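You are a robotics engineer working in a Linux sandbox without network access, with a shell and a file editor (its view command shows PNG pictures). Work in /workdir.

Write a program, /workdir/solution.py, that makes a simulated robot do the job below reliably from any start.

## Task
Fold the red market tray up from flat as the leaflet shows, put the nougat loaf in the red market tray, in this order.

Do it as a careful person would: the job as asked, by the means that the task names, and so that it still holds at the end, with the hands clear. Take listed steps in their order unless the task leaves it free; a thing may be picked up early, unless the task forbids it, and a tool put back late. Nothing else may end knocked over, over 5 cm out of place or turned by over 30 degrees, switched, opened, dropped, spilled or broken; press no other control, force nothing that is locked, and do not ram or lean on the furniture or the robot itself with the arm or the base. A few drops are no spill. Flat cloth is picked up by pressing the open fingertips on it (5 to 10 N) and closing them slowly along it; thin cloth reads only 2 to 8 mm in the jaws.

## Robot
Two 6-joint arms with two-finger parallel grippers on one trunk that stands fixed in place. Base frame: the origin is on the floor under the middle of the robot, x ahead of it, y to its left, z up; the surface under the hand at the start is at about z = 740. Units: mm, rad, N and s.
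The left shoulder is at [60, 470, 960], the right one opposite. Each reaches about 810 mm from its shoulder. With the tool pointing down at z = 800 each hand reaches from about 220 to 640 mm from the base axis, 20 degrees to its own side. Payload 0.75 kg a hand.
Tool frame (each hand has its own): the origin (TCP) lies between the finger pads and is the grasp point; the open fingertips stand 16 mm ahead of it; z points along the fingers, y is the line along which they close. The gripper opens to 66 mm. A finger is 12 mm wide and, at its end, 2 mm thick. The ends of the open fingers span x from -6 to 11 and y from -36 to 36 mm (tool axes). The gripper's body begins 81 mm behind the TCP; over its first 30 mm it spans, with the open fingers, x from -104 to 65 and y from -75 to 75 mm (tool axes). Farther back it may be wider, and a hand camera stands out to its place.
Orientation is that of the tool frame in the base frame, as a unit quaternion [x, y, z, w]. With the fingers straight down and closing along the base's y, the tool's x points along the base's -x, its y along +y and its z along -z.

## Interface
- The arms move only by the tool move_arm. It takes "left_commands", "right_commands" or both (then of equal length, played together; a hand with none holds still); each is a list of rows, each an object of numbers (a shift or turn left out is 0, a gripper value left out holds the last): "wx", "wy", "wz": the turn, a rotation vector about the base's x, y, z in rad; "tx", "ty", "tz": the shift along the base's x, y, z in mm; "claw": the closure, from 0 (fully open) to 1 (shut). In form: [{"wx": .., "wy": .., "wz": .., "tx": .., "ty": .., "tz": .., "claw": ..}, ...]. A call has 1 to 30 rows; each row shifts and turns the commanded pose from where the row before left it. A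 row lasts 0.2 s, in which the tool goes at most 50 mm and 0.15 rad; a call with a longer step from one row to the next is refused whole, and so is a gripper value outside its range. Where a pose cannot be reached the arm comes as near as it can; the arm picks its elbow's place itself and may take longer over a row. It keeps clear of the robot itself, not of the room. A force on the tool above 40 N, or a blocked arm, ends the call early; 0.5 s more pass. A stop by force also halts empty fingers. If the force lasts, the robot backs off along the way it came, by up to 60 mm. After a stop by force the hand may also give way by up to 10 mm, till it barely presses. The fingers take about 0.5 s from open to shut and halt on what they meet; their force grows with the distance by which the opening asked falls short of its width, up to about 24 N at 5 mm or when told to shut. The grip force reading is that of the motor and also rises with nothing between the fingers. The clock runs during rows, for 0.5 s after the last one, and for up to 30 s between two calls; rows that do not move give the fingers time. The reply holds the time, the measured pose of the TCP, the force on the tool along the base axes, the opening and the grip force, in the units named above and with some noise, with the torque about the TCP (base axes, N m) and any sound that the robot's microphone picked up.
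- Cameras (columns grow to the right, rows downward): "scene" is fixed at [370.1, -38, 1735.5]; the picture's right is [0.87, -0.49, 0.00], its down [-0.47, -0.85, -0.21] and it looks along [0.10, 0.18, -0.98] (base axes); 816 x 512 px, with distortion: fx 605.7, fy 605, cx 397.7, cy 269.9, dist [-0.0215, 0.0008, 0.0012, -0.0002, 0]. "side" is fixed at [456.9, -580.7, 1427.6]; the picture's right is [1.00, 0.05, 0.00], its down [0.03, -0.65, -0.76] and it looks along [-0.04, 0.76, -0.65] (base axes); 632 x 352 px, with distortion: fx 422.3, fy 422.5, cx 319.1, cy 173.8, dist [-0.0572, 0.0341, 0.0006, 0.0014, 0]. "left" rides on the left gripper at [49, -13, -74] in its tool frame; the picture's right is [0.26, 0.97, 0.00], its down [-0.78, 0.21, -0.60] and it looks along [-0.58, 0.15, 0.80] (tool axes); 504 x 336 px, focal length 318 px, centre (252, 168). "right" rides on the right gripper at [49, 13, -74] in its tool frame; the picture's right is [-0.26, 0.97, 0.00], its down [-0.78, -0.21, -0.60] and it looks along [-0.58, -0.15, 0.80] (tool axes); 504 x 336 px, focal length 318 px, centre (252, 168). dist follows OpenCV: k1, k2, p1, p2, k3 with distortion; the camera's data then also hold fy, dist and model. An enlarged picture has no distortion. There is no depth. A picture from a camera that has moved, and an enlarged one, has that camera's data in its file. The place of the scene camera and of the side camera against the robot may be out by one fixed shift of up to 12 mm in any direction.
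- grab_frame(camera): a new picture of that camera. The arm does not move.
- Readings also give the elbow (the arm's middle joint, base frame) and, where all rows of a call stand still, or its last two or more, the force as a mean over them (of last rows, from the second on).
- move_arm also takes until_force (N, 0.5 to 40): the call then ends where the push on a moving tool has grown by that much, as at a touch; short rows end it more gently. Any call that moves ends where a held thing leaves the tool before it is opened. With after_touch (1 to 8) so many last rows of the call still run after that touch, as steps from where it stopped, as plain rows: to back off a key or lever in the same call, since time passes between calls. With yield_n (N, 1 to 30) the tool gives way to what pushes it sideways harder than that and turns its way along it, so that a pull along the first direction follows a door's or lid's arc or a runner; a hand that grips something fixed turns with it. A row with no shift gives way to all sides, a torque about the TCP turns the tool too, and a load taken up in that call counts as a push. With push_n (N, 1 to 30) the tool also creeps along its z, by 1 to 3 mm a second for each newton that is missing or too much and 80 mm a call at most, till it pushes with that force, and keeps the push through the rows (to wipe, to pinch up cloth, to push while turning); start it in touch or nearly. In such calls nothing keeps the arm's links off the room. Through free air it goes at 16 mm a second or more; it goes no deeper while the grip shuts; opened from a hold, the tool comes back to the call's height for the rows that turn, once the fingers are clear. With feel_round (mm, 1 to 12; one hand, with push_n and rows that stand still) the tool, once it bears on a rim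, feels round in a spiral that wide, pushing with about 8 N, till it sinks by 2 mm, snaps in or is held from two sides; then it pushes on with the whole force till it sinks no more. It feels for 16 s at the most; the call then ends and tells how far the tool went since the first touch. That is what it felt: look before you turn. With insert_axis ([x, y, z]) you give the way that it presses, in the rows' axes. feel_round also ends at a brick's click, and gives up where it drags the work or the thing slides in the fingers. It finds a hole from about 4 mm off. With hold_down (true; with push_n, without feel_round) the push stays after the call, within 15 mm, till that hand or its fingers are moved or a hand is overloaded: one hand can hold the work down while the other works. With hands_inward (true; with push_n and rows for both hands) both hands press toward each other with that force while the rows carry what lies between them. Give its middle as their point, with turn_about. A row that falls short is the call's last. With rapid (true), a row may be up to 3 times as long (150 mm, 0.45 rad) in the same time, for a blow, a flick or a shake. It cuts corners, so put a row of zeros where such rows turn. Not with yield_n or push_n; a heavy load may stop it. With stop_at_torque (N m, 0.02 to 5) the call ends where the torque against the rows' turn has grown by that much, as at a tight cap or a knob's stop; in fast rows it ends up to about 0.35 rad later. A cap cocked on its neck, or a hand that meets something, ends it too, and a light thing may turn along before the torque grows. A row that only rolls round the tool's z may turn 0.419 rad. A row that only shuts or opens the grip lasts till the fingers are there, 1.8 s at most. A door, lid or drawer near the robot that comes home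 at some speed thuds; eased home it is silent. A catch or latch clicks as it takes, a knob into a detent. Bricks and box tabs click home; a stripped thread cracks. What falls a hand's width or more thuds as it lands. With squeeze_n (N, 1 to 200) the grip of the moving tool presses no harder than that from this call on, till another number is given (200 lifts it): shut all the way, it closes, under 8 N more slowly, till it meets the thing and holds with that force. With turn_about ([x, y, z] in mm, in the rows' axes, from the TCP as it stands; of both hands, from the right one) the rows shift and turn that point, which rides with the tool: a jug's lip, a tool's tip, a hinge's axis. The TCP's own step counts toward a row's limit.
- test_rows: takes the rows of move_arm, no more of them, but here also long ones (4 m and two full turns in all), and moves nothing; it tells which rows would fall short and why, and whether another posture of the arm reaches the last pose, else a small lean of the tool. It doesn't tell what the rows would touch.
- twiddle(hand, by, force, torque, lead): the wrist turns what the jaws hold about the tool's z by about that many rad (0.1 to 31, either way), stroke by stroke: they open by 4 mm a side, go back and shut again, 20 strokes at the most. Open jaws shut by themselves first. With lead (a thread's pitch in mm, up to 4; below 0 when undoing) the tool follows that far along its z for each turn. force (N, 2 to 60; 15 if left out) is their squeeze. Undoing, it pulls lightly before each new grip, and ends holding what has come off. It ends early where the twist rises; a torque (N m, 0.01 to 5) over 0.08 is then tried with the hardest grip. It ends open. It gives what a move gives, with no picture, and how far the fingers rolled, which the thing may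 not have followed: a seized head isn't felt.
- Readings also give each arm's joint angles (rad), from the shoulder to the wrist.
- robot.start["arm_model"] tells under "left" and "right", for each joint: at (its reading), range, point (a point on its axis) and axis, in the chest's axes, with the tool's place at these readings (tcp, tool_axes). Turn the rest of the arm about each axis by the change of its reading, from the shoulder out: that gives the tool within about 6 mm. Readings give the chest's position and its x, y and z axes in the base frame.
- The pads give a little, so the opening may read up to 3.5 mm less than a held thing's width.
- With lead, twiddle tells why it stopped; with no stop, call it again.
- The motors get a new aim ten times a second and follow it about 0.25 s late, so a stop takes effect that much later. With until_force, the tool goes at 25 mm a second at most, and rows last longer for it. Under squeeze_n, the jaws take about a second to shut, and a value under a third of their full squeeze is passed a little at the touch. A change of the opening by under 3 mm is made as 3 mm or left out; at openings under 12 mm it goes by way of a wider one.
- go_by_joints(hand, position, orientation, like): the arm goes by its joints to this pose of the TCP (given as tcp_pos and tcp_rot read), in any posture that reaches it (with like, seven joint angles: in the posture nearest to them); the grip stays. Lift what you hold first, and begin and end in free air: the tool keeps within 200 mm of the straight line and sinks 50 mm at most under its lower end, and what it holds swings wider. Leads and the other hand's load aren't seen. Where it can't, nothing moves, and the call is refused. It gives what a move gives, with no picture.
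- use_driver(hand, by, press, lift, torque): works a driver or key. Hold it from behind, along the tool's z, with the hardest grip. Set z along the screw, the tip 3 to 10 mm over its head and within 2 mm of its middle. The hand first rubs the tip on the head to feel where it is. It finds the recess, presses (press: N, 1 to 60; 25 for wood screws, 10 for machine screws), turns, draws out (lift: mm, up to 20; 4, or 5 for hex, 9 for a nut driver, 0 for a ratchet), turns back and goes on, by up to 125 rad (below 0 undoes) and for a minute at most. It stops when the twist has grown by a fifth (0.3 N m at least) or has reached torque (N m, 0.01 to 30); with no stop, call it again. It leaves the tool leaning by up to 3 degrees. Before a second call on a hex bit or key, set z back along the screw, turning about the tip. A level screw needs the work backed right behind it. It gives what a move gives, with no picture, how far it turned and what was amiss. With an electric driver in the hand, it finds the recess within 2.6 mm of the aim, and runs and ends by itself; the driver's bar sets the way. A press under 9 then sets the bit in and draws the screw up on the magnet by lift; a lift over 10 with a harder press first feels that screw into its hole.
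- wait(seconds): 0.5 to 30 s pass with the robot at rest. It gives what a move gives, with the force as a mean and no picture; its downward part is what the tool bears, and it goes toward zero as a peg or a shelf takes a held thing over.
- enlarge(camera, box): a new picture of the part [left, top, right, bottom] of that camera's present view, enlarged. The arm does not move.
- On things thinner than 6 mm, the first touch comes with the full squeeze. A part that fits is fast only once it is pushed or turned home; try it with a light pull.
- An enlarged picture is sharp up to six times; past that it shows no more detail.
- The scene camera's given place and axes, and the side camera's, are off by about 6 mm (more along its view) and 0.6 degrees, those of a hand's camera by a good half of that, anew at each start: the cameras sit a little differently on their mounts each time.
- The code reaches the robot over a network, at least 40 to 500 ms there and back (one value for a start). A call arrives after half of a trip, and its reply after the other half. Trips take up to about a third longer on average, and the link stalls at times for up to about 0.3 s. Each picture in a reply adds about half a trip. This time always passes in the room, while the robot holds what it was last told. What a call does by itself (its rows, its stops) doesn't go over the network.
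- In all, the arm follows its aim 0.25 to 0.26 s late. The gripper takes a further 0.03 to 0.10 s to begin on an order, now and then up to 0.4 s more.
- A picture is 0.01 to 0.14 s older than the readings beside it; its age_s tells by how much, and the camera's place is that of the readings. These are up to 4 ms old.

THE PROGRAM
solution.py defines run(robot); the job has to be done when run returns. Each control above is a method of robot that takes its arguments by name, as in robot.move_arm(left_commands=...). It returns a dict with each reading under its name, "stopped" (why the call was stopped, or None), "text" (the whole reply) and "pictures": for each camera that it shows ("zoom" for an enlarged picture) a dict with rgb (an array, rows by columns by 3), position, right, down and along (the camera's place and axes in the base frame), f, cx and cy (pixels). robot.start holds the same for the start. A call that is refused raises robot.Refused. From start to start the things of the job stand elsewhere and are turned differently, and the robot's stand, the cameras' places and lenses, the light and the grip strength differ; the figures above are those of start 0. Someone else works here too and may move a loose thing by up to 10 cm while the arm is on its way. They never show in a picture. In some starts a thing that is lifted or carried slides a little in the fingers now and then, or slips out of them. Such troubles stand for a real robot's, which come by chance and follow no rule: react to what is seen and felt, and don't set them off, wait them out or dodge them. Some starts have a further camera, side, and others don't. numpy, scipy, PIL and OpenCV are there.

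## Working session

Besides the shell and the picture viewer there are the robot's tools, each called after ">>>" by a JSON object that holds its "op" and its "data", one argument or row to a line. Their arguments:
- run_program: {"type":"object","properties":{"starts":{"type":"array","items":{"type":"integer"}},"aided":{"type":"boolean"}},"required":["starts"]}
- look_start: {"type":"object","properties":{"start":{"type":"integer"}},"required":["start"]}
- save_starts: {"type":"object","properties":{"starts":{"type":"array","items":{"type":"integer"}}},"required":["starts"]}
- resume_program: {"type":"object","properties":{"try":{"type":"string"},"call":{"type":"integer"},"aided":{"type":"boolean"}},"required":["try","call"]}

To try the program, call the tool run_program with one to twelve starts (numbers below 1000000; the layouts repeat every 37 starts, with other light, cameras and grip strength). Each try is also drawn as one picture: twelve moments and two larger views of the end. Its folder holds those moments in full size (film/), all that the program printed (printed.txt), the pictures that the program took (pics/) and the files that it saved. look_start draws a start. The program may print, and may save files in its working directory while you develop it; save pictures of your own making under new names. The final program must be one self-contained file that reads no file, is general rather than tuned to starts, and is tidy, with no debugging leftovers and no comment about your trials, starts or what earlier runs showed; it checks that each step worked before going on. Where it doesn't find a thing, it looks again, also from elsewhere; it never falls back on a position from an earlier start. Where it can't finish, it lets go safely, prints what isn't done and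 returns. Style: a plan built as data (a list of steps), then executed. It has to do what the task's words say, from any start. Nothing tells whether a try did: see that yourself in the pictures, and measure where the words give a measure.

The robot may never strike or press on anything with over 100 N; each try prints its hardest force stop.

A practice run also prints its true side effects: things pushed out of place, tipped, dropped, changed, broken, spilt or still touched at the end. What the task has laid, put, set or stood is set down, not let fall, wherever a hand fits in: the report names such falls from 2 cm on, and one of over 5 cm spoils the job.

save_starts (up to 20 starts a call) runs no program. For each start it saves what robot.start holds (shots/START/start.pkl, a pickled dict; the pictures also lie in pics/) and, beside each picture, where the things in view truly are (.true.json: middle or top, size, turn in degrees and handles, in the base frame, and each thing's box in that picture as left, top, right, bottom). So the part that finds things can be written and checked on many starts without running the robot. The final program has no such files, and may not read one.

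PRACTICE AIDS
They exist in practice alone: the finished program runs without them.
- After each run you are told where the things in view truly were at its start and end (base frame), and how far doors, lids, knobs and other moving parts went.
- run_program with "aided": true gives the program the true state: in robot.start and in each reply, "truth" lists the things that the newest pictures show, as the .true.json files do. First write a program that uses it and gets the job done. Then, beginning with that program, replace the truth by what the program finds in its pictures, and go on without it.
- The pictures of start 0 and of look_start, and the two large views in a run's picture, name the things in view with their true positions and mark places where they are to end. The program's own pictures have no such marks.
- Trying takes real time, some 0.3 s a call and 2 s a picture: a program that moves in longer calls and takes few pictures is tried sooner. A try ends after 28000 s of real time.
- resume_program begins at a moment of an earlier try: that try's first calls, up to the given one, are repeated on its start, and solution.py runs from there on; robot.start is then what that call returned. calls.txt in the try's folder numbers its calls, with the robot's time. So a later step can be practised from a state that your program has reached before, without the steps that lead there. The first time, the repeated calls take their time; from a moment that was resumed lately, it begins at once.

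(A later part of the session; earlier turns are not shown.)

```bash
cd /workdir && wc -l src/*.py && awk 'length>120{print FILENAME": "FNR}' src/*.py && sed -n 180,200p src/d_plans.py
```

```text
  359 src/a_core.py
  297 src/b_vision.py
  123 src/c_room.py
  224 src/d_plans.py
  593 src/e_job.py
   32 src/f_plan.py
   12 src/z_run.py
 1640 total
src/d_plans.py: 191
    """Open fingertips on the middle of the tray's floor."""
    return [shift(0, 0, 1 + 7 * sin(lean)) @ rot_z(heading) @ rot_y(-lean) @ DOWN
            for lean in (0, 15, 28) for heading in range(0, 360, 30)]


def wall_grips(tray):
    """Jaws on a long wall that stands up: as it leans, or bending it inwards as far as its ears allow."""
    def angles(side):
        return tray["wall", side], 98 if max(tray["ear", 1, side], tray["ear", -1, side]) < 45 else 88

    return [inverse(tray.pose) @ on_panel(tray.crease(wall), angle, 22, pitch, flip)
            for wall in WALLS if tray[wall] > 60 for angle, pitch, flip in product(angles(wall[1]), (0, 22, -22), FLIPS)]


def loaf_grips():
    """Jaws on the long sides of the loaf, at its middle."""
    return [shift(0, 0, 5 + 7 * sin(abs(pitch))) @ rot_y(pitch) @ flip
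            for pitch in (0, 15, -15, 28, -28, 38, -38) for flip in FLIPS]


def tipped(along, x, z, angle):
```

```bash
cd /workdir && cat src/a_core.py src/f_plan.py src/z_run.py
```

```text
"""Fold the red market tray up from flat and put the nougat loaf into it.

Lengths are in mm, forces in N and angles in degrees (joint angles in rad).
A pose is a 4 x 4 matrix.
"""
import math
from collections import namedtuple
from itertools import product

import cv2
import numpy as np
from scipy.ndimage import map_coordinates, maximum_filter
from scipy.optimize import least_squares
from scipy.spatial.transform import Rotation

TABLE = 740.0
HANDS = ("left", "right")


class Failed(Exception):
    """A step could not be done."""


class Missed(Exception):
    """A grip came to nothing; the step may be tried again."""


# ---------------------------------------------------------------- poses

def vec(*values):
    return np.array(values, float)


def sin(degrees):
    return math.sin(math.radians(degrees))


def cos(degrees):
    return math.cos(math.radians(degrees))


def shift(x=0.0, y=0.0, z=0.0):
    pose = np.eye(4)
    pose[:3, 3] = x, y, z
    return pose


def turn(rotvec):
    pose = np.eye(4)
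    pose[:3, :3] = cv2.Rodrigues(np.array(rotvec, float))[0]
    return pose


def rot_x(degrees):
    return turn([np.radians(degrees), 0, 0])


def rot_y(degrees):
    return turn([0, np.radians(degrees), 0])


def rot_z(degrees):
    return turn([0, 0, np.radians(degrees)])


def inverse(pose):
    return np.linalg.inv(pose)


def spun(radians, axis):
    """Rotation matrices about a coordinate axis, for an array of angles."""
    i, j = (axis + 1) % 3, (axis + 2) % 3
    matrices = np.zeros(np.shape(radians) + (3, 3))
    matrices[..., axis, axis] = 1
    matrices[..., i, i] = matrices[..., j, j] = np.cos(radians)
    matrices[..., j, i], matrices[..., i, j] = np.sin(radians), -np.sin(radians)
    return matrices


def on_table(places):
    """The poses of things that stand at these places (x, y, yaw)."""
    places = np.asarray(places, float)
    poses = np.zeros(places.shape[:-1] + (4, 4)) + shift(0, 0, TABLE)
    poses[..., :3, :3], poses[..., :2, 3] = spun(np.radians(places[..., 2]), 2), places[..., :2]
    return poses


def grid(*axes):
    return np.stack(np.meshgrid(*axes, indexing="ij"), axis=-1)


def carry(pose, points):
    """Points moved by one pose, or the same list of points by each of many."""
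    origin = pose[:3, 3] if pose.ndim == 2 else pose[..., None, :3, 3]
    return np.asarray(points, float) @ np.swapaxes(pose[..., :3, :3], -1, -2) + origin


def difference(to, start):
    """Shift and rotation vector, in base axes, that lead from one pose to another."""
    rotvec = Rotation.from_matrix(to[:3, :3] @ start[:3, :3].T).as_rotvec()
    return np.r_[to[:3, 3] - start[:3, 3], rotvec]


def displaced(pose, step):
    """The pose after a shift and a turn about its own origin, both in base axes."""
    moved = turn(step[3:]) @ pose
    moved[:3, 3] = pose[:3, 3] + step[:3]
    return moved


def wrap(degrees, period=360):
    return (degrees + period / 2) % period - period / 2


DOWN = np.diag([-1.0, 1.0, -1.0, 1.0])      # fingers straight down, closing along y
FLIPS = (DOWN, rot_z(180) @ DOWN)           # the two ways round that the jaws can stand
TIP = vec(0, 0, 16)                         # between the fingertips, in the tool frame
WRIST = vec(0, 0, -200)                     # where the wrist's axes meet
OPEN = 66.0
# Corners of the gripper's body in the tool frame: its rail and the cameras on either side.
BODY = np.array([(x, side * y, z) for x, y in ((15, 75), (-15, 75), (65, 22), (-104, 25))
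                 for side in (1, -1) for z in (-81, -115)], float)
FINGERS = vec((0, 38, 16), (0, -38, 16))    # the outer sides of the open fingertips
ALOFT = 95.0                                # the height over the table at which the hands travel
GIVE = vec(40, 40, 8, 0.12, 0.12, 0.12)     # the most that a command may lead the tool by


# ---------------------------------------------------------------- arms

# A waypoint: the pose of the working point of the tool, the force that it is to exert
# there (base axes) and the opening of the jaws.
Way = namedtuple("Way", "pose force opening", defaults=(None, None))


class Arm:
    """Kinematics of one arm, with the give and the friction of its joints."""

    JOINTS = [0, 1, 3, 4, 5, 6]
    UPPER_ARM, FOREARM, CROOK = 305.84, 300.0, 0.1958           # the upper arm is crooked by that many rad
    STIFFNESS = vec(43, 265, 227, 10.4, 37, 10.4)               # N m / rad
    DEAD_BAND = vec(1.9, 12.4, 6.8, 3.8, 2.9, 3.2) / 1000       # rad

    def __init__(self, name, start):
        model = start["arm_model"][name]
        chest = np.round(start["chest position"])
        self.name = name
        self.side = 1 if name == "left" else -1
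        self.home = np.array(model["at"])[self.JOINTS]
        self.points = np.array(model["point"])[self.JOINTS] + chest
        self.axes = np.array(model["axis"], float)[self.JOINTS]
        self.axes /= np.linalg.norm(self.axes, axis=1)[:, None]
        self.home_tool = shift(*(model["tcp"] + chest)) @ turn(
            Rotation.from_matrix(np.transpose(model["tool_axes"])).as_rotvec())
        self.zero = np.zeros(6)         # what the joint readings are off by
        self.slack = np.zeros(6)        # the side of its dead band that each joint is on
        self.read(start)
        self.mount = inverse(self.reading) @ camera_pose(start["pictures"][name])
        self.command = shift(*self.reading[:3, 3] + vec(0, 0, 7)) @ DOWN
        self.aim = self.tool

    def read(self, reply):
        rotvec = Rotation.from_quat(reply[self.name + "_tcp_rot"]).as_rotvec()
        self.reading = shift(*reply[self.name + "_tcp_pos"]) @ turn(rotvec)
        self.angles = self.solve(self.reading, np.array(reply[self.name + "_joint angles"])[self.JOINTS])
        self.force = np.array(reply[self.name + "_ft_force"])
        self.moment = np.array(reply[self.name + "_moment"])
        self.opening = reply[self.name + "_grip_width"]

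    @property
    def tool(self):
        """Where the tool truly is."""
        return self.forward(self.angles + self.zero)[0]

    @property
    def tips(self):
        return self.tool @ shift(*TIP)

    def forward(self, angles):
        """The tool's pose, and a point on and the direction of each joint's axis."""
        pose, points, axes = np.eye(4), [], []
        for point, axis, angle in zip(self.points, self.axes, angles - self.home):
            points.append(carry(pose, point))
            axes.append(pose[:3, :3] @ axis)
            pose = pose @ shift(*point) @ turn(axis * angle) @ shift(*-point)
        return pose @ self.home_tool, np.array(points), np.array(axes)

    def solve(self, pose, angles):
        for _ in range(40):
            tool, points, axes = self.forward(angles)
            error = difference(pose, tool)
            if np.abs(error[:3]).max() < 0.01 and np.abs(error[3:]).max() < 5e-5:
                break
            jacobian = np.c_[np.cross(axes, tool[:3, 3] - points), axes].T
            step = np.linalg.lstsq(jacobian, error, rcond=None)[0]
            angles = angles + step * min(1, 0.3 / np.abs(step).max())
        return angles

    def stretch(self, tools):
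        """From the shoulder to the wrist, for one pose of the tool or many."""
        return tools[..., :3, :3] @ WRIST + tools[..., :3, 3] - self.points[1]

    def posture(self, tools):
        """The joint angles for poses of the tool, with the elbow up and the wrist bent forward."""
        x, y, z = np.moveaxis(self.stretch(tools), -1, 0)
        bearing, slope = np.arctan2(y, x), np.arctan2(np.hypot(x, y), z)
        reach = np.sqrt(x * x + y * y + z * z)
        upper, fore = (slope + sign * np.arccos(np.clip((a * a + reach ** 2 - b * b) / (2 * a * reach), -1, 1))
                       for sign, a, b in ((-1, self.UPPER_ARM, self.FOREARM), (1, self.FOREARM, self.UPPER_ARM)))
        hand = spun(-fore, 1) @ spun(-bearing, 2) @ tools[..., :3, :3]
        return np.stack([-self.side * bearing, upper - self.CROOK, fore - upper + self.CROOK,
                         -self.side * np.arctan2(hand[..., 1, 2], hand[..., 0, 2]),
                         np.arccos(np.clip(hand[..., 2, 2], -1, 1)),
                         -self.side * np.arctan2(hand[..., 2, 1], -hand[..., 2, 0])], -1)

    def strain(self, poses, room):
        """How awkward it is to take the fingertips through a row of poses, or each of many rows: up to 1 will do."""
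        tools = np.array(poses) @ shift(*-TIP)
        reach = np.linalg.norm(self.stretch(tools), axis=-1)
        roll, bend, spin = np.moveaxis(self.posture(tools)[..., 3:], -1, 0)
        body, fingers = carry(tools, BODY), carry(tools, FINGERS)
        return np.max([(reach - 480) / 85, (360 - reach) / 120, (1 - bend) / 0.65, (bend - 1.6) / 0.5,
                       np.abs(roll) - 1, (np.abs(np.unwrap(spin)) - 1.8) / 1.1,
                       (55 - room.clearance(body).min(axis=-1)) / 40, (40 - room.clearance(fingers).min(axis=-1)) / 40,
                       (TABLE + 40 - body[..., 2].min(axis=-1)) / 32], axis=(0, -1))

    def command_for(self, angles, force, point):
        """The pose to command so that the joints rest at these angles and exert the force."""
        tool, points, axes = self.forward(angles)
        loads = [((points[2] + points[4]) / 2, vec(0, 0, 10.0), 3),
                 (points[4] + 0.45 * (tool[:3, 3] - points[4]), vec(0, 0, 1.57), 6)]
        if force is not None:
            loads.append((carry(tool, point), force, 6))
        torque = np.zeros(6)
        for place, load, n in loads:
            torque[:n] += np.sum(np.cross(place - points[:n], load) * axes[:n], axis=1) / 1000
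        aim = angles - self.zero + self.DEAD_BAND * self.slack + torque / self.STIFFNESS
        return self.forward(aim)[0]

    def plan(self, ways, point, step):
        """Commanded poses and openings, row by row, that take the working point along the ways."""
        angles = self.solve(self.aim, self.angles + self.zero)
        here, rows = self.aim @ shift(*point), []
        for way in ways:
            whole = difference(way.pose, here)
            count = int(np.ceil(max(np.linalg.norm(whole[:3]) / step, np.linalg.norm(whole[3:]) / 0.11, 1)))
            for i in range(1, count + 1):
                self.aim = displaced(here, whole * i / count) @ shift(*-point)
                before, angles = angles, self.solve(self.aim, angles)
                self.slack = np.clip(self.slack + (angles - before) / 0.001, -1, 1)
                if way.force is not None and way.force[2] < 0:
                    self.slack[1] = 1
                rows.append((self.command_for(angles, way.force, point), way.opening))
            here = way.pose
        return rows

    def row(self, command, opening):
        step = difference(command, self.command)
        step[:3] *= min(1, 49 / (np.linalg.norm(step[:3]) + 1e-9))
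        step[3:] *= min(1, 0.149 / (np.linalg.norm(step[3:]) + 1e-9))
        self.command = displaced(self.command, step)
        row = dict(zip(("tx", "ty", "tz", "wx", "wy", "wz"), map(float, step)))
        if opening is not None:
            row["claw"] = float(np.clip(1 - opening / OPEN, 0, 1))
        return row


class Rig:
    """Both arms and the cameras."""

    def __init__(self, robot):
        self.robot = robot
        self.arms = {name: Arm(name, robot.start) for name in HANDS}
        self.left, self.right = self.arms.values()
        self.room = Room()
        self.scene_error = np.zeros(6)
        self.clicks = 0

    def take(self, reply):
        self.clicks += sum(line.count("click") for line in reply["text"].splitlines() if line.startswith("heard"))
        if "left_tcp_pos" in reply:
            for arm in self.arms.values():
                arm.read(reply)
        return reply

    def move(self, paths, point=TIP, step=30, rest=0, free=False, **options):
        """Lead the arms along their ways. A free move touches nothing, so it shows what the command is off by."""
        rows = {}
        for arm, ways in paths.items():
            if free:
                arm.aim = arm.tool
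            rows[arm] = arm.plan(ways, np.asarray(point, float), step)
        count = max(map(len, rows.values())) + rest + free
        for first in range(0, count, 30):
            commands = {arm.name + "_commands": [arm.row(*planned[min(i, len(planned) - 1)])
                                                 for i in range(first, min(count, first + 30))]
                        for arm, planned in rows.items()}
            if self.take(self.robot.move_arm(**commands, **options))["stopped"]:
                for arm in self.arms.values():          # a stop resets the commands of both arms
                    arm.command, arm.aim = arm.reading, arm.tool
                return False
        if free:
            for arm in paths:
                miss = difference(arm.tool, arm.aim)
                far = np.linalg.norm(miss[:3]) > 8 or np.linalg.norm(miss[3:]) > 0.04
                arm.command = displaced(arm.command, miss * (1 if far else 0.7))
        return True

    def wait(self, seconds):
        self.take(self.robot.wait(seconds=seconds))

    def follow(self, arm, ways, within=3.0):
        """Lead the fingertips along ways that meet resistance, making up for the arm's give."""
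        bias = np.zeros(6)
        for way in ways:
            for _ in range(3):
                if self.move({arm: [way._replace(pose=displaced(way.pose, bias))]}, step=15):
                    miss = difference(way.pose, arm.tips)
                    bias = np.clip(bias + 0.6 * miss, -GIVE, GIVE)
                    if np.linalg.norm(miss[:3]) < within:
                        break

    def travel(self, goals, opening=None, **options):
        """Take the fingertips to these poses joint by joint, high over everything on the table."""
        paths = {}
        for arm, goal in goals.items():
            start, end = arm.angles + arm.zero, arm.posture(goal @ shift(*-TIP))
            count = int(np.abs(end - start) @ vec(7, 7, 6, 5, 5, 5)) + 2
            between = [arm.forward(angles)[0] @ shift(*TIP) for angles in np.linspace(start, end, count)[1:-1]]
            poses = [self.aloft(pose) for pose in (arm.tips, *between, goal)] + [goal]
            paths[arm] = [Way(poses[0])] + [Way(pose, opening=opening) for pose in poses[1:]]
        return self.move(paths, step=40, free=True, **options)

    def aloft(self, pose):
        """The pose of the fingertips, raised till the hand is clear of everything."""
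        for rise in np.arange(0, 200, 10) + max(0, TABLE + ALOFT - pose[2, 3]):
            raised = shift(0, 0, rise) @ pose
            body = carry(raised, BODY - TIP)
            if self.room.clearance(body).min() > 25 and body[:, 2].min() > TABLE + ALOFT:
                break
        return raised

    def hand_view(self, arm):
        picture = self.take(self.robot.grab_frame(camera=arm.name))["pictures"][arm.name]
        return View(picture, arm.tool @ arm.mount)

    def scene_view(self, centre=None, radius=None):
        """The whole scene without distortion, or the part of it round a place."""
        camera = self.robot.start["pictures"]["scene"]
        height, width = camera["rgb"].shape[:2]
        box = [0, 0, width, height]
        if centre is not None:
            x, y, z = carry(inverse(camera_pose(camera)), centre)
            half = min(radius * camera["f"] / z, height / 2) * vec(width / height, 1)
            middle = np.clip(vec(camera["cx"], camera["cy"]) + camera["f"] * vec(x, y) / z,
                             half, vec(width, height) - half)
            box = [int(v) for v in (*(middle - half), *(middle + half))]
        picture = self.take(self.robot.enlarge(camera="scene", box=box))["pictures"]["zoom"]
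        return View(picture, displaced(camera_pose(picture), self.scene_error))



# ---------------------------------------------------------------- the plan

Step = namedtuple("Step", "name do done tries")

PLAN = [
    Step("find the blank and the loaf", Job.get_ready, lambda job: job.misfit < 3, 3),
    Step("move the loaf out of the way", Job.clear_loaf, Job.loaf_aside, 4),
    Step("raise the first long wall", Job.raise_wall, lambda job: job.walls_up() >= 1, 10),
    Step("raise the second long wall", Job.raise_wall, lambda job: job.walls_up() == 2, 10),
    Step("turn in the right ears", lambda job: job.tuck_ears(-1), lambda job: not job.loose_ears(-1), 3),
    Step("turn in the left ears", lambda job: job.tuck_ears(1), lambda job: not job.loose_ears(1), 3),
    Step("close the left end", lambda job: job.close_end(1), lambda job: job.end_closed(1), 4),
    Step("close the right end", lambda job: job.close_end(-1), lambda job: job.end_closed(-1), 4),
    Step("set the long walls upright", Job.square_walls, lambda job: min(job.tray[wall] for wall in WALLS) > 85, 2),
    Step("press the tabs home", Job.seat_tabs, lambda job: job.rig.clicks >= 4, 3),
    Step("bring the tray within reach of both hands", Job.place_tray, Job.tray_in_reach, 2),
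    Step("put the loaf in the tray", Job.put_loaf, Job.loaf_is_in, 8),
]


def carry_out(job, step):
    for _ in range(step.tries):
        if step.done(job):
            return
        try:
            step.do(job)
        except Missed as missed:
            print(f"{step.name}: missed {missed}")
    if not step.done(job):
        raise Failed("it did not work")


def run(robot):
    job = Job(robot)
    for number, step in enumerate(PLAN):
        try:
            carry_out(job, step)
        except (Failed, ValueError, robot.Refused) as trouble:
            print(f"Could not {step.name}: {trouble}.")
            print("Not done:", "; ".join(later.name for later in PLAN[number:]))
            return job.withdraw()
    print("The tray is folded and the loaf lies in it.")
```

```bash
cd /workdir && cat src/e_job.py
```

```text
# ---------------------------------------------------------------- the job

def downward(newtons):
    return vec(0, 0, -newtons)


class Scene:
    """The robot, and what it has seen of the tray and the room."""

    def __init__(self, robot):
        self.rig = Rig(robot)
        self.room = self.rig.room
        self.left, self.right = self.rig.left, self.rig.right
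        self.tray = Tray([400, 100, 90] + [0] * len(CREASES))
        self.seen = self.tray.folded({})       # as it was at the last look
        self.misfit = np.inf
        self.rolled = {1: False, -1: False}     # whether the jaws got the two walls of that end together
        self.too_flat = set()           # ears that have turned out to need more folding

    def arm_at(self, end):
        """The tray lies across the table with its end 1 on the left and its side 1 near the robot."""
        return self.left if end == 1 else self.right

    def park(self, *arms):
        self.rig.travel({arm: shift(300, 430 * arm.side, 945) @ DOWN for arm in arms}, OPEN, squeeze_n=200)

    def views(self):
        """Pictures of the table: the whole scene, and then from the hands for as long as more are asked for."""
        yield self.rig.scene_view()
        for x, y in ((470, -250), (450, -60), (430, 100), (450, 260)):
            yield self.watch(self.left if y > 0 else self.right, vec(x, y, TABLE), 400, 35)

    def locate_blank(self):
        for view in self.views():
            blank, cover = search_tray([view], self.tray, np.arange(0, 180, 4))
            if cover > 0.5:
                doubt = np.r_[10, 10, 4, np.zeros(len(CREASES))]
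                self.tray = fit_outline([view], blank, doubt, (0, 0), (8, 5, 3, 3)).tray
                return
        raise Failed("the blank is not to be seen")

    def locate_loaf(self):
        for view in self.views():
            place, contrast = find_loaf(view, LOAF_GROUND)
            if contrast > LOAF_CONTRAST:
                self.room.loaf = place
                return
        raise Failed("the loaf is not to be seen")

    def locate_leaflet(self):
        for view in self.views():
            place, quality = find_leaflet(view, self.tray)
            if quality > 0.4:
                self.room.leaflet = place
                return

    def survey(self):
        """Find the table's edge, the flat blank, the leaflet and the loaf."""
        self.room.near_edge = find_near_edge(self.rig.scene_view())
        self.locate_blank()
        self.locate_leaflet()
        self.locate_loaf()

    def viewpoints(self, arm, centre, distances):
        """Easy poses of the fingertips from which the hand's camera looks at a place, and from how far."""
        leans = np.radians(vec(0, 15, -15, 30, -30))
        yaw, roll, pitch, distance = grid(np.radians(np.arange(0, 360, 15)), leans, leans, distances).reshape(-1, 4).T
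        tools = np.tile(np.eye(4), (len(yaw), 1, 1))
        tools[:, :3, :3] = spun(yaw, 2) @ spun(roll, 0) @ spun(pitch, 1) @ DOWN[:3, :3]
        target = carry(arm.mount, distance[:, None] * vec(0, -0.13, 1))
        tools[:, :3, 3] = centre - np.einsum("nij,nj->ni", tools[:, :3, :3], target)
        tips = tools @ shift(*TIP)
        from_above = ((tools @ arm.mount)[:, 2, 2] < -0.6) & (tips[:, 2, 3] > TABLE + 65)
        easy = from_above & (arm.strain(tips[:, None], self.room) < 1)
        return tips[easy], distance[easy]

    def varied_viewpoints(self, arm, count=6):
        """Views of the blank from close by, in postures that differ as much as they can."""
        tips, distance = self.viewpoints(arm, self.tray.pose[:3, 3], np.arange(290, 500, 40))
        angles = arm.posture(tips @ shift(*-TIP))
        chosen, apart = [], np.linalg.norm(angles - angles.mean(axis=0), axis=1)
        for _ in range(count):
            chosen.append((apart / distance ** 2).argmax())
            apart = np.linalg.norm(angles[:, None] - angles[chosen], axis=2).min(axis=1)
        return tips[sorted(chosen, key=lambda i: angles[i, 5])]

    def sights_of_blank(self, arm):
        sights = []
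        for tips in self.varied_viewpoints(arm):
            self.rig.travel({arm: tips})
            sights.append(sight_of(arm, self.rig.hand_view(arm), self.tray))
        self.park(arm)
        if sights.count(None) > len(sights) / 2:
            raise Missed("the blank")
        return [sight for sight in sights if sight]

    def calibrate(self):
        """Learn from the flat blank what the joint readings and the cameras' places are off by."""
        sights = self.sights_of_blank(self.left) + self.sights_of_blank(self.right)
        place, self.misfit = calibrate([self.left, self.right], self.tray, sights)
        self.tray = self.tray.moved(place)
        self.park(self.left, self.right)
        view = self.rig.scene_view(self.tray.pose[:3, 3], 230)
        self.rig.scene_error += fit_outline([view], self.tray, 0, (10, 0.01), (60, 40, 20, 12, 8, 5, 3)).cameras[0]

    def get_ready(self):
        self.park(self.left, self.right)
        self.survey()
        self.calibrate()
        self.survey()

    def watch(self, arm, centre, distance=400, slope=50):
        """Take a picture of a place with a hand's camera, from the side of that hand."""
        options = []
        for heading, lean in product((-90, -70, -50), (slope - 28, slope - 38)):
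            tool = rot_z(heading * arm.side) @ rot_y(-lean) @ DOWN
            tool[:3, 3] = centre - carry(tool @ arm.mount, vec(0, -0.15, 1) * distance)
            options.append(Option(tool @ shift(*TIP), [tool @ shift(*TIP)]))
        self.rig.travel({arm: self.easiest(arm, options)}, OPEN, squeeze_n=200)
        return self.rig.hand_view(arm)

    def look(self, arm, *creases):
        """See where the tray is now and how it is folded; these creases have been worked on."""
        centre = self.tray.pose[:3, 3]
        views = [self.watch(arm, centre), self.rig.scene_view(centre, 250)]
        self.seen = read_tray(views, self.tray, self.seen, creases)
        self.tray = self.seen.folded({})

    def rate(self, arm, options, motions):
        """For each option and each motion of the tray, how awkward that would be: up to 1 will do."""
        crowding = {id(tray): tray for option in options for tray in option.trays}
        crowding = {key: self.crowding(tray, motions) for key, tray in crowding.items()}
        return np.array([np.max([arm.strain(motions[:, None] @ option.poses, self.room),
                                 *(crowding[id(tray)] for tray in option.trays)], axis=0) + option.handicap
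                         for option in options])

    def crowding(self, tray, motions):
        return (50 - self.room.clearance(carry(motions, tray.rim()[0][::6, 1])).min(axis=1)) / 40

    def easiest(self, arm, options):
        """The choice of the first option that is easy enough, else that of the easiest."""
        options = list(options)
        return options[np.maximum(self.rate(arm, options, np.eye(4)[None])[:, 0], 0.75).argmin()].choice

    def handier(self, options):
        return min((self.left, self.right), key=lambda arm: self.rate(arm, options, np.eye(4)[None]).min())

    def stations(self):
        """A grid of places to which the tray might be moved; only a standing wall lets it be turned."""
        yaws = (80, 90, 100) if wall_grips(self.tray) else self.tray.place[2:]
        return grid(np.arange(self.room.near_edge + 90, 480, 14), np.arange(-50, 330, 35), yaws)

    def strain_at(self, places, needs):
        """How awkward it would be with the tray at each of these places to meet all needs (arm, options)."""
        motions = on_table(places.reshape(-1, 3)) @ inverse(self.tray.pose)
        strains = [self.rate(arm, list(options), motions).min(axis=0) for arm, options in needs]
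        return np.max(strains, axis=0).reshape(places.shape[:-1])

    def best_station(self, needs, later):
        """Where the tray had best be for the needs, and if possible for later ones; and the strain there."""
        places, here = self.stations(), self.tray.place
        halfway = on_table((places + here).reshape(-1, 3) / 2) @ inverse(self.tray.pose)
        on_the_way = self.crowding(self.tray, halfway).reshape(places.shape[:-1])
        strains = np.maximum(self.strain_at(places, needs), on_the_way)
        cost = (np.maximum(strains, 0.8) + maximum_filter(strains, (3, 1, 1)) / 3
                + np.linalg.norm((places - here)[..., :2], axis=-1) / 2000 + np.abs(places[..., 2] - 90) / 200)
        if later:
            cost += np.minimum(self.strain_at(places, later), 1.2) / 2
        return places.reshape(-1, 3)[cost.argmin()], strains.flat[cost.argmin()]


class Hands(Scene):
    """Single moves of the hands."""

    def approach(self, arm, pose, opening, squeeze=200):
        """Travel to a place behind the pose, along the fingers, and go in."""
        self.rig.travel({arm: self.rig.aloft(run_up(pose))}, opening, squeeze_n=squeeze)
        self.rig.move({arm: [Way(run_up(pose))]}, free=True)
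        self.rig.move({arm: [Way(pose)]}, step=12)

    def shut(self, arm, *poses):
        """Go through the poses and shut the jaws at the last; tells whether they hold card."""
        self.rig.move({arm: [*map(Way, poses), Way(poses[-1], opening=0)]}, rest=3)
        return arm.opening > 0.4

    def release(self, arm, pose, opening):
        """Go to the pose, open the jaws there and draw the fingers off."""
        self.rig.move({arm: [Way(pose), Way(pose), Way(pose, opening=opening), Way(pose),
                             Way(pose @ shift(0, 0, -RUN_UP - 10))]})

    def withdraw(self):
        """Open both jaws where they are and take the hands away."""
        for arm in (self.right, self.left):
            self.let_up(arm, min(OPEN, arm.opening + 16))
        self.park(self.left, self.right)

    def let_up(self, arm, opening=None):
        """Take the load off the fingertips where they are, then lift them."""
        tips, arm.aim = arm.tips, arm.tool
        self.rig.move({arm: [Way(tips), Way(shift(0, 0, 3) @ tips, opening=opening), Way(shift(0, 0, 12) @ tips),
                             Way(shift(0, 0, 70) @ tips)]})

    def drag(self, arm, path):
        """Press the fingertips on the blank and pull it along bit by bit, easing off where the push grows."""
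        way = path[-1, :3, 3] - path[0, :3, 3]
        pull, press, lag = 2.5 * way / (np.linalg.norm(way) + 2), 8, np.zeros(6)
        self.approach(arm, path[0], 56)
        for poses in (path[:1], *np.array_split(path[1:], len(path) // 3 + 1), path[-1:]):
            self.rig.move({arm: [Way(displaced(pose, lag), pull + downward(press)) for pose in poses]}, step=10, rest=1)
            lag = np.clip(lag + 0.7 * difference(poses[-1], arm.tips) * (1, 1, 0, 0, 0, 1), -GIVE / 3, GIVE / 3)
            press -= max(0, arm.force[2] - 15) / 2
        self.let_up(arm)

    def take_wall(self, arm, grip):
        """Come down astride the long wall at this grip, however it leans, and shut the jaws on it."""
        walls = [inverse(grip) @ self.tray.crease(wall) @ rot_x(90 - self.tray[wall]) for wall in WALLS]
        low, high = min((carry(wall, [(0, 0, 22), (0, 0, HEIGHT)])[:, 1] for wall in walls), key=np.linalg.norm)
        self.approach(arm, grip @ shift(0, (low + high) / 2), 30 + abs(high - low))
        if not self.shut(arm, grip):
            self.release(arm, grip, 40)
            self.look(arm, *WALLS)
            raise Missed("a long wall")

    def slide(self, arm, path):
        """Take the tray by a long wall and slide it along."""
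        self.take_wall(arm, path[0])
        self.rig.move({arm: [Way(shift(0, 0, 1) @ pose) for pose in path]})
        self.release(arm, path[-1], 38)

    def move_tray(self, goal):
        grips = wall_grips(self.tray)
        options = list(along_route(grips or floor_grips(), route_to(self.tray.place, goal)))
        arm = self.handier(options)
        (self.slide if grips else self.drag)(arm, self.easiest(arm, options))
        self.tray = self.tray.moved(goal)
        self.look(arm)

    def make_room(self, list_needs, now=None):
        """Move the tray till so many of the needs, which are listed anew for each place of it, can be met."""
        for _ in range(5):
            needs = list_needs()
            here = self.strain_at(self.tray.place, needs[:now])
            if here < 0.97 and self.tray.place[0] > self.room.near_edge + 75:
                return
            goal, there = self.best_station(needs[:now], needs[now or len(needs):])
            if here < there + 0.08 and self.tray.place[0] > self.room.near_edge + 75:
                return
            self.move_tray(goal)
        raise Missed("the tray's place")


class Job(Hands):
    """The steps of the job."""

    def pinch_ear(self, arm, ear, press=13):
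        """Start a flat ear: one fingertip holds the card down, the other lifts the ear's edge."""
        level, flip = self.easiest(arm, pinch_options(self.tray, ear))
        force = downward(press)
        self.approach(arm, shift(0, 0, 10) @ level @ rot_x(3) @ flip, OPEN)
        self.rig.move({arm: [Way(level @ rot_x(3) @ flip, force * share) for share in (0, 0, 0.3, 0.6, 1)]}, step=3)
        for roll in np.arange(2.3, -1, -0.35):
            tips = level @ rot_x(roll)
            self.rig.move({arm: [Way(tips @ flip, force)]})
            if arm.moment @ level[:3, 0] > -0.01 * press:
                break
        self.rig.move({arm: [Way(tips @ flip, force, 44)]}, rest=5, squeeze_n=7)
        pivot = tips @ shift(0, arm.opening / 2, 0)
        self.rig.move({arm: [Way(pivot @ rot_x(-tilt) @ flip, force) for tilt in np.arange(0, 46, 2.5)]},
                      point=TIP + vec(0, flip[1, 1] * arm.opening / 2, 0))
        self.let_up(arm, OPEN)
        self.tray[ear] = 22
        self.too_flat.discard(ear)

    def seize(self, arm, bite):
        self.approach(arm, bite.entry, bite.opening)
        return self.shut(arm, bite.touch, bite.touch, bite.shut)

    def lift_wall(self, arm, ear):
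        bite, path, place = self.easiest(arm, lift_options(self.tray, ear))
        if not self.seize(arm, bite):
            self.too_flat.add(ear)
            return self.release(arm, bite.shut, 30)
        self.rig.move({arm: [Way(pose) for pose in path[:-2]]}, rest=12)
        self.rig.move({arm: [Way(path[-2])]}, step=15)
        self.release(arm, path[-1], 36)
        self.tray = self.tray.moved(place).folded({("wall", ear[2]): 30})

    def bend_wall(self, arm, wall):
        bite, path, place = self.easiest(arm, bend_options(self.tray, wall))
        if not self.seize(arm, bite):
            return self.release(arm, bite.shut, 30)
        self.rig.move({arm: [Way(pose) for pose in path[:-1]]}, rest=1)
        self.rig.wait(5)
        self.release(arm, path[-1], 30)
        self.tray = self.tray.moved(place).folded({wall: 72})

    def wall_needs(self, ear):
        """What is left to do to raise the wall of this ear."""
        tray, wall, needs = self.tray, ("wall", ear[2]), []
        if tray[wall] < 18:
            if tray[ear] < 13 or ear in self.too_flat:
                needs.append(pinch_options(tray, ear))
                tray = tray.folded({ear: 24})
            needs.append(lift_options(tray, ear))
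            tray = tray.folded({wall: 30})
        return [(self.left, list(options)) for options in (*needs, bend_options(tray, wall))]

    def walls_up(self):
        return sum(self.tray[wall] > 71 for wall in WALLS)

    def next_ear(self):
        """The ear by which to go on: the one furthest along, or else the first that is easy, the far wall first."""
        ears = [("ear", end, side) for side in (-1, 1) for end in (1, -1) if self.tray["wall", side] <= 71]
        needs = {ear: self.wall_needs(ear) for ear in ears}
        strains = {}
        for ear in ears:
            if len(needs[ear]) < 3:
                strains[ear] = len(needs[ear]) - 9
        for ear in ears:
            if min(strains.values(), default=9) > 0.95:
                strains[ear] = max(self.strain_at(self.stations(), [need]).min() for need in needs[ear])
        return min(strains, key=strains.get)

    def raise_wall(self):
        """Do the next thing towards a long wall: start an ear, lift the wall by it, or fold the wall."""
        ear = self.next_ear()
        wall, left_to_do = ("wall", ear[2]), len(self.wall_needs(ear))
        self.make_room(lambda: self.wall_needs(ear), 1)
        if left_to_do == 3:
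            self.pinch_ear(self.left, ear)
        elif left_to_do == 2:
            self.lift_wall(self.left, ear)
        else:
            self.bend_wall(self.left, wall)
        self.look(self.left, wall, ear)

    def end_needs(self, end):
        """All that is still to be done at an end."""
        worker, tray = self.arm_at(end), self.tray
        work = [*(tuck_options(tray, ear) for ear in self.loose_ears(end)), crease_options(tray, end),
                roll_options(tray.folded({("outer", end): 21}), end)]
        return [(self.arm_at(-end), list(hold_options(tray, end))), *((worker, list(options)) for options in work)]

    def hold(self, end):
        """Grip the near wall with the hand from the other end; gives that grip, and the one that sets it upright."""
        holder = self.arm_at(-end)
        grips = self.easiest(holder, hold_options(self.tray, end))
        self.take_wall(holder, grips[0])
        self.rig.move({holder: [Way(grips[0], downward(5))]})
        self.tray["wall", 1] = max(self.tray["wall", 1], 84)
        self.look(self.arm_at(end))
        return grips

    def let_go(self, holder, grip):
        self.release(holder, grip, 26)
        self.look(holder, *WALLS)

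    def loose_ears(self, end):
        return [ear for ear in ears_at(end) if self.tray[ear] < 70 or ear in self.too_flat]

    def tuck_ears(self, end):
        self.make_room(lambda: self.end_needs(end))
        arm, (grip, _) = self.arm_at(end), self.hold(end)
        for ear in self.loose_ears(end):
            path = self.easiest(arm, tuck_options(self.tray, ear))
            self.approach(arm, path[0], 34)
            if self.shut(arm, path[0]):
                self.rig.move({arm: [Way(pose) for pose in path[1:-1]]})
                self.rig.wait(4)
                self.release(arm, path[-1], 20)
                self.tray[ear] = 85
                self.too_flat.discard(ear)
            else:
                self.release(arm, path[0], 34)
            self.look(arm, ear)
        self.let_go(self.arm_at(-end), grip)

    def reach_under(self, end, grip, way):
        """Get a fingertip under an end that lies flat, while the holder lifts the tray."""
        holder = self.arm_at(-end)
        self.rig.move({holder: [Way(grip), Way(shift(0, 0, 35) @ grip)]}, step=10)
        self.approach(self.arm_at(end), way.pose, way.opening)
        self.rig.move({holder: [Way(shift(0, 0, 15) @ grip), Way(grip), Way(grip, downward(5))]}, rest=2)

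    def crease_end(self, end, grip):
        """Fold the crease between the outer wall and the top so far that it stays square."""
        arm = self.arm_at(end)
        scoop, fold, push = self.easiest(arm, crease_options(self.tray, end))
        self.reach_under(end, grip, scoop[0])
        if self.tray["top", end] + self.tray["inner", end] < 15:
            self.rig.follow(arm, scoop[1:])
            if not self.shut(arm, fold[0]):
                self.too_flat.update(ears_at(end))      # they may have held the outer wall down
                return self.release(arm, fold[0], 30)
            self.rig.move({arm: [Way(pose) for pose in fold[1:]]}, step=8, rest=1)
            self.rig.move({arm: push[:1]}, step=8)
        for way in push[1:-2]:
            self.rig.move({arm: [way]}, step=8)
        self.rig.wait(4)
        self.rig.move({arm: push[-2:] + [Way(run_up(push[-1].pose))]}, step=15)
        self.tray = self.tray.folded({("outer", end): 12, ("top", end): 76, ("inner", end): 2})

    def squeeze_end(self, arm, low):
        """Squeeze the two walls of an end together, harder and lower down where the tabs stick on the floor."""
        for height, squeeze in ((9, 8), (9, 16), (9, 200), (4, 200), (1, 200)):
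            pose = shift(0, 0, height) @ low
            self.rig.move({arm: [Way(pose, opening=14 if squeeze == 8 else 22)]}, step=4, rest=1)
            self.rig.move({arm: [Way(pose, opening=0)]}, rest=7, squeeze_n=squeeze)
            if arm.opening < 9:
                return True
        return False

    def stroke_end(self, end, low):
        """Stroke the two walls of an end downwards, which draws the inner one home: its two tabs then click."""
        arm, high = self.arm_at(end), shift(0, 0, 9) @ low
        for squeeze in (8, 12, 16):
            if self.rig.clicks < 2 + 2 * self.end_closed(-end):
                self.rig.move({arm: [Way(high, opening=0)]}, rest=7, squeeze_n=squeeze)
                self.rig.move({arm: [Way(low, downward(1.3 * squeeze))]}, step=2, rest=3)
                self.rig.move({arm: [Way(low), Way(low, opening=14)]}, rest=3)
                self.rig.move({arm: [Way(high)]}, step=4)

    def roll_end(self, end, grip, upright):
        arm, holder = self.arm_at(end), self.arm_at(-end)
        ways, shut = self.easiest(arm, roll_options(self.tray, end))
        if self.tray["outer", end] < 18:
            self.reach_under(end, grip, ways[0])
        else:
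            self.approach(arm, ways[0].pose, OPEN)
        self.rig.follow(arm, ways[1:3])
        self.rig.move({holder: [Way(upright, downward(5))]}, rest=2)
        self.rig.follow(arm, ways[3:])
        self.rolled[end] = self.squeeze_end(arm, shut)
        if self.rolled[end]:
            self.stroke_end(end, shut)
        self.release(arm, shift(0, 0, 9) @ shut, 20 if self.rolled[end] else 45)
        angles = (89, 86, 94) if self.rolled[end] else (55, 48, 65)
        self.tray = self.tray.folded(dict(zip(flap(end) + ears_at(end) + WALLS, (*angles, 90, 90, 89, 84))))

    def close_end(self, end):
        if self.loose_ears(end) and not self.end_creased(end):
            self.tuck_ears(end)
        self.make_room(lambda: self.end_needs(end))
        arm, (grip, upright) = self.arm_at(end), self.hold(end)
        if not self.end_creased(end):
            self.crease_end(end, grip)
            self.look(arm, *flap(end))
        if self.end_creased(end):
            self.roll_end(end, grip, upright)
            self.look(arm, *flap(end), *WALLS)
            grip = upright
        self.let_go(self.arm_at(-end), grip)

    def end_creased(self, end):
        return self.tray["top", end] + self.tray["inner", end] > 35

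    def end_closed(self, end):
        return self.rolled[end] and self.tray["outer", end] > 78

    def reach_for_loaf(self, place, grip):
        """Take a last look at the loaf from just above it, come down and shut the jaws; gives its place."""
        arm, self.room.loaf = self.right, None
        self.rig.travel({arm: on_table(place) @ above_loaf(grip)}, OPEN)
        self.rig.move({arm: [Way(on_table(place) @ above_loaf(grip))]}, free=True)
        seen, contrast = find_loaf(self.rig.hand_view(arm), around(place, 12, 3), 0.45)
        if contrast < LOAF_CONTRAST / 2.5 or np.abs(seen - place).max() > 10:      # the hand shades it
            raise Missed("the loaf")
        self.rig.move({arm: [Way(on_table(seen) @ pose) for pose in (above_loaf(grip), grip)]}, step=12)
        self.grip_loaf(on_table(seen) @ grip)
        return seen

    def grip_loaf(self, pose):
        self.rig.move({self.right: [Way(pose, opening=0)]}, rest=7, squeeze_n=LOAF_SQUEEZE)
        self.check_grip()

    def check_grip(self):
        if not LOAF[1] - 13 < self.right.opening < LOAF[1] + 3:
            self.leave_loaf()
            raise Missed("the loaf")

    def leave_loaf(self):
        arm = self.right
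        tips, arm.aim = arm.tips, arm.tool
        ways = [Way(tips), Way(tips, opening=62), Way(tips), Way(tips), Way(shift(0, 0, 70) @ tips)]
        self.rig.move({arm: ways}, step=15)

    def slide_loaf(self, goal):
        arm, place, self.room.loaf = self.right, self.loaf_towards(goal[2]), None
        grip = inverse(on_table(place)) @ self.easiest(arm, along_route(loaf_grips(), route_to(place, goal)))[0]
        path = on_table(route_to(self.reach_for_loaf(place, grip), goal)) @ grip
        self.rig.move({arm: [Way(pose, downward(-2)) for pose in path]}, rest=2)
        self.leave_loaf()

    def loaf_towards(self, yaw):
        """The loaf's place, with the yaw as near to this one as its symmetry allows."""
        return vec(*self.room.loaf[:2], yaw + wrap(self.room.loaf[2] - yaw, 180))

    def loaf_aside(self):
        outline = np.r_[LOAF_CORNERS, (LOAF_CORNERS + np.roll(LOAF_CORNERS, 1, axis=0)) / 2]
        x, y, _ = carry(on_table(self.room.loaf), outline).T
        return np.all((y < -222) | (y < -160) & (x > 530))

    def clear_loaf(self):
        """Slide the loaf to the right, out of the way of the tray."""
        try:
            self.slide_loaf(vec(545, -262, 0))
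        finally:
            self.park(self.right)
            self.locate_loaf()

    def square_walls(self):
        """Set the long walls upright; the ears in the closed ends hold them there."""
        for wall in WALLS:
            if self.tray[wall] < 86:
                options = list(square_options(self.tray, wall))
                arm = self.handier(options)
                grip, upright = self.easiest(arm, options)
                self.take_wall(arm, grip)
                self.rig.move({arm: [Way(upright)]}, rest=6)
                self.release(arm, upright, 20)
                self.tray[wall] = 89
                self.look(arm, wall)

    def seat_tabs(self):
        """Till all four tabs have clicked, press on the top of each end; close one again that has sprung open."""
        for end in (1, -1):
            arm = self.arm_at(end)
            if self.rig.clicks < 4:
                self.look(arm, *flap(end))
                if self.end_closed(end):
                    self.press_top(arm, end)
                else:
                    self.close_end(end)

    def press_top(self, arm, end):
        top, clicks = self.easiest(arm, top_options(self.tray, end)), self.rig.clicks
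        self.approach(arm, shift(0, 0, 6) @ top, 30)
        for newtons in (2, 4, 6, 8, 10):
            if self.rig.clicks < clicks + 2:
                self.rig.move({arm: [Way(top, downward(newtons))]}, step=3, rest=3)
        self.let_up(arm)
        self.look(arm)

    def loaf_needs(self):
        poses = self.tray.pose @ np.r_[[shift(LOAF_WAITS) @ LEFT_END_GRIP], SEESAW[::3] @ RIGHT_END_GRIP,
                                       [SEESAW[-1] @ RIGHT_END_GRIP]]
        return [(self.left, list(hold_options(self.tray, -1))), (self.right, [Option(None, poses)])]

    def walk_loaf_in(self):
        arm, bearing = self.right, downward(-1.5)
        place = self.reach_for_loaf(self.loaf_towards(self.tray.place[2]), LEFT_END_GRIP)
        leaning = leaning_path(place, self.tray) @ LEFT_END_GRIP
        self.rig.move({arm: [Way(pose, bearing) for pose in leaning]}, step=8, rest=2)
        self.check_grip()
        seesaw = self.tray.pose @ SEESAW @ RIGHT_END_GRIP
        self.rig.move({arm: [Way(leaning[-1], opening=OPEN), *map(Way, [leaning[-1]] * 3), Way(seesaw[0])]}, step=15)
        self.grip_loaf(seesaw[0])
        ways = [Way(pose, bearing) for pose in seesaw[1:]] + [Way(seesaw[-1], downward(1))]
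        self.rig.move({arm: ways}, step=8, rest=2)
        self.leave_loaf()

    def loaf_in_tray(self):
        """The loaf's x, y and yaw in the tray's frame."""
        place = self.loaf_towards(self.tray.place[2])
        return vec(*carry(inverse(self.tray.pose), on_table(place)[:3, 3])[:2], place[2] - self.tray.place[2])

    def loaf_is_in(self):
        return np.all(np.abs(self.loaf_in_tray()) < (22, 28, 20))

    def put_loaf(self):
        """Slide the loaf up to the tray's right end or, if it is there, walk it in."""
        try:
            if np.all(np.abs(self.loaf_in_tray() - (LOAF_WAITS, 0, 0)) < (20, 30, 15)):
                _, grip = self.hold(-1)
                try:
                    self.walk_loaf_in()
                finally:
                    self.release(self.left, grip, 20)
            else:
                self.room.tray = self.tray.place
                self.slide_loaf(vec(*carry(self.tray.pose, vec(LOAF_WAITS, 0, 0))[:2], self.tray.place[2]))
        finally:
            self.room.tray = None
            self.park(self.left, self.right)
            self.locate_loaf()

    def place_tray(self):
        self.make_room(self.loaf_needs)

    def tray_in_reach(self):
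        return self.strain_at(self.tray.place, self.loaf_needs()) < 1.05
```

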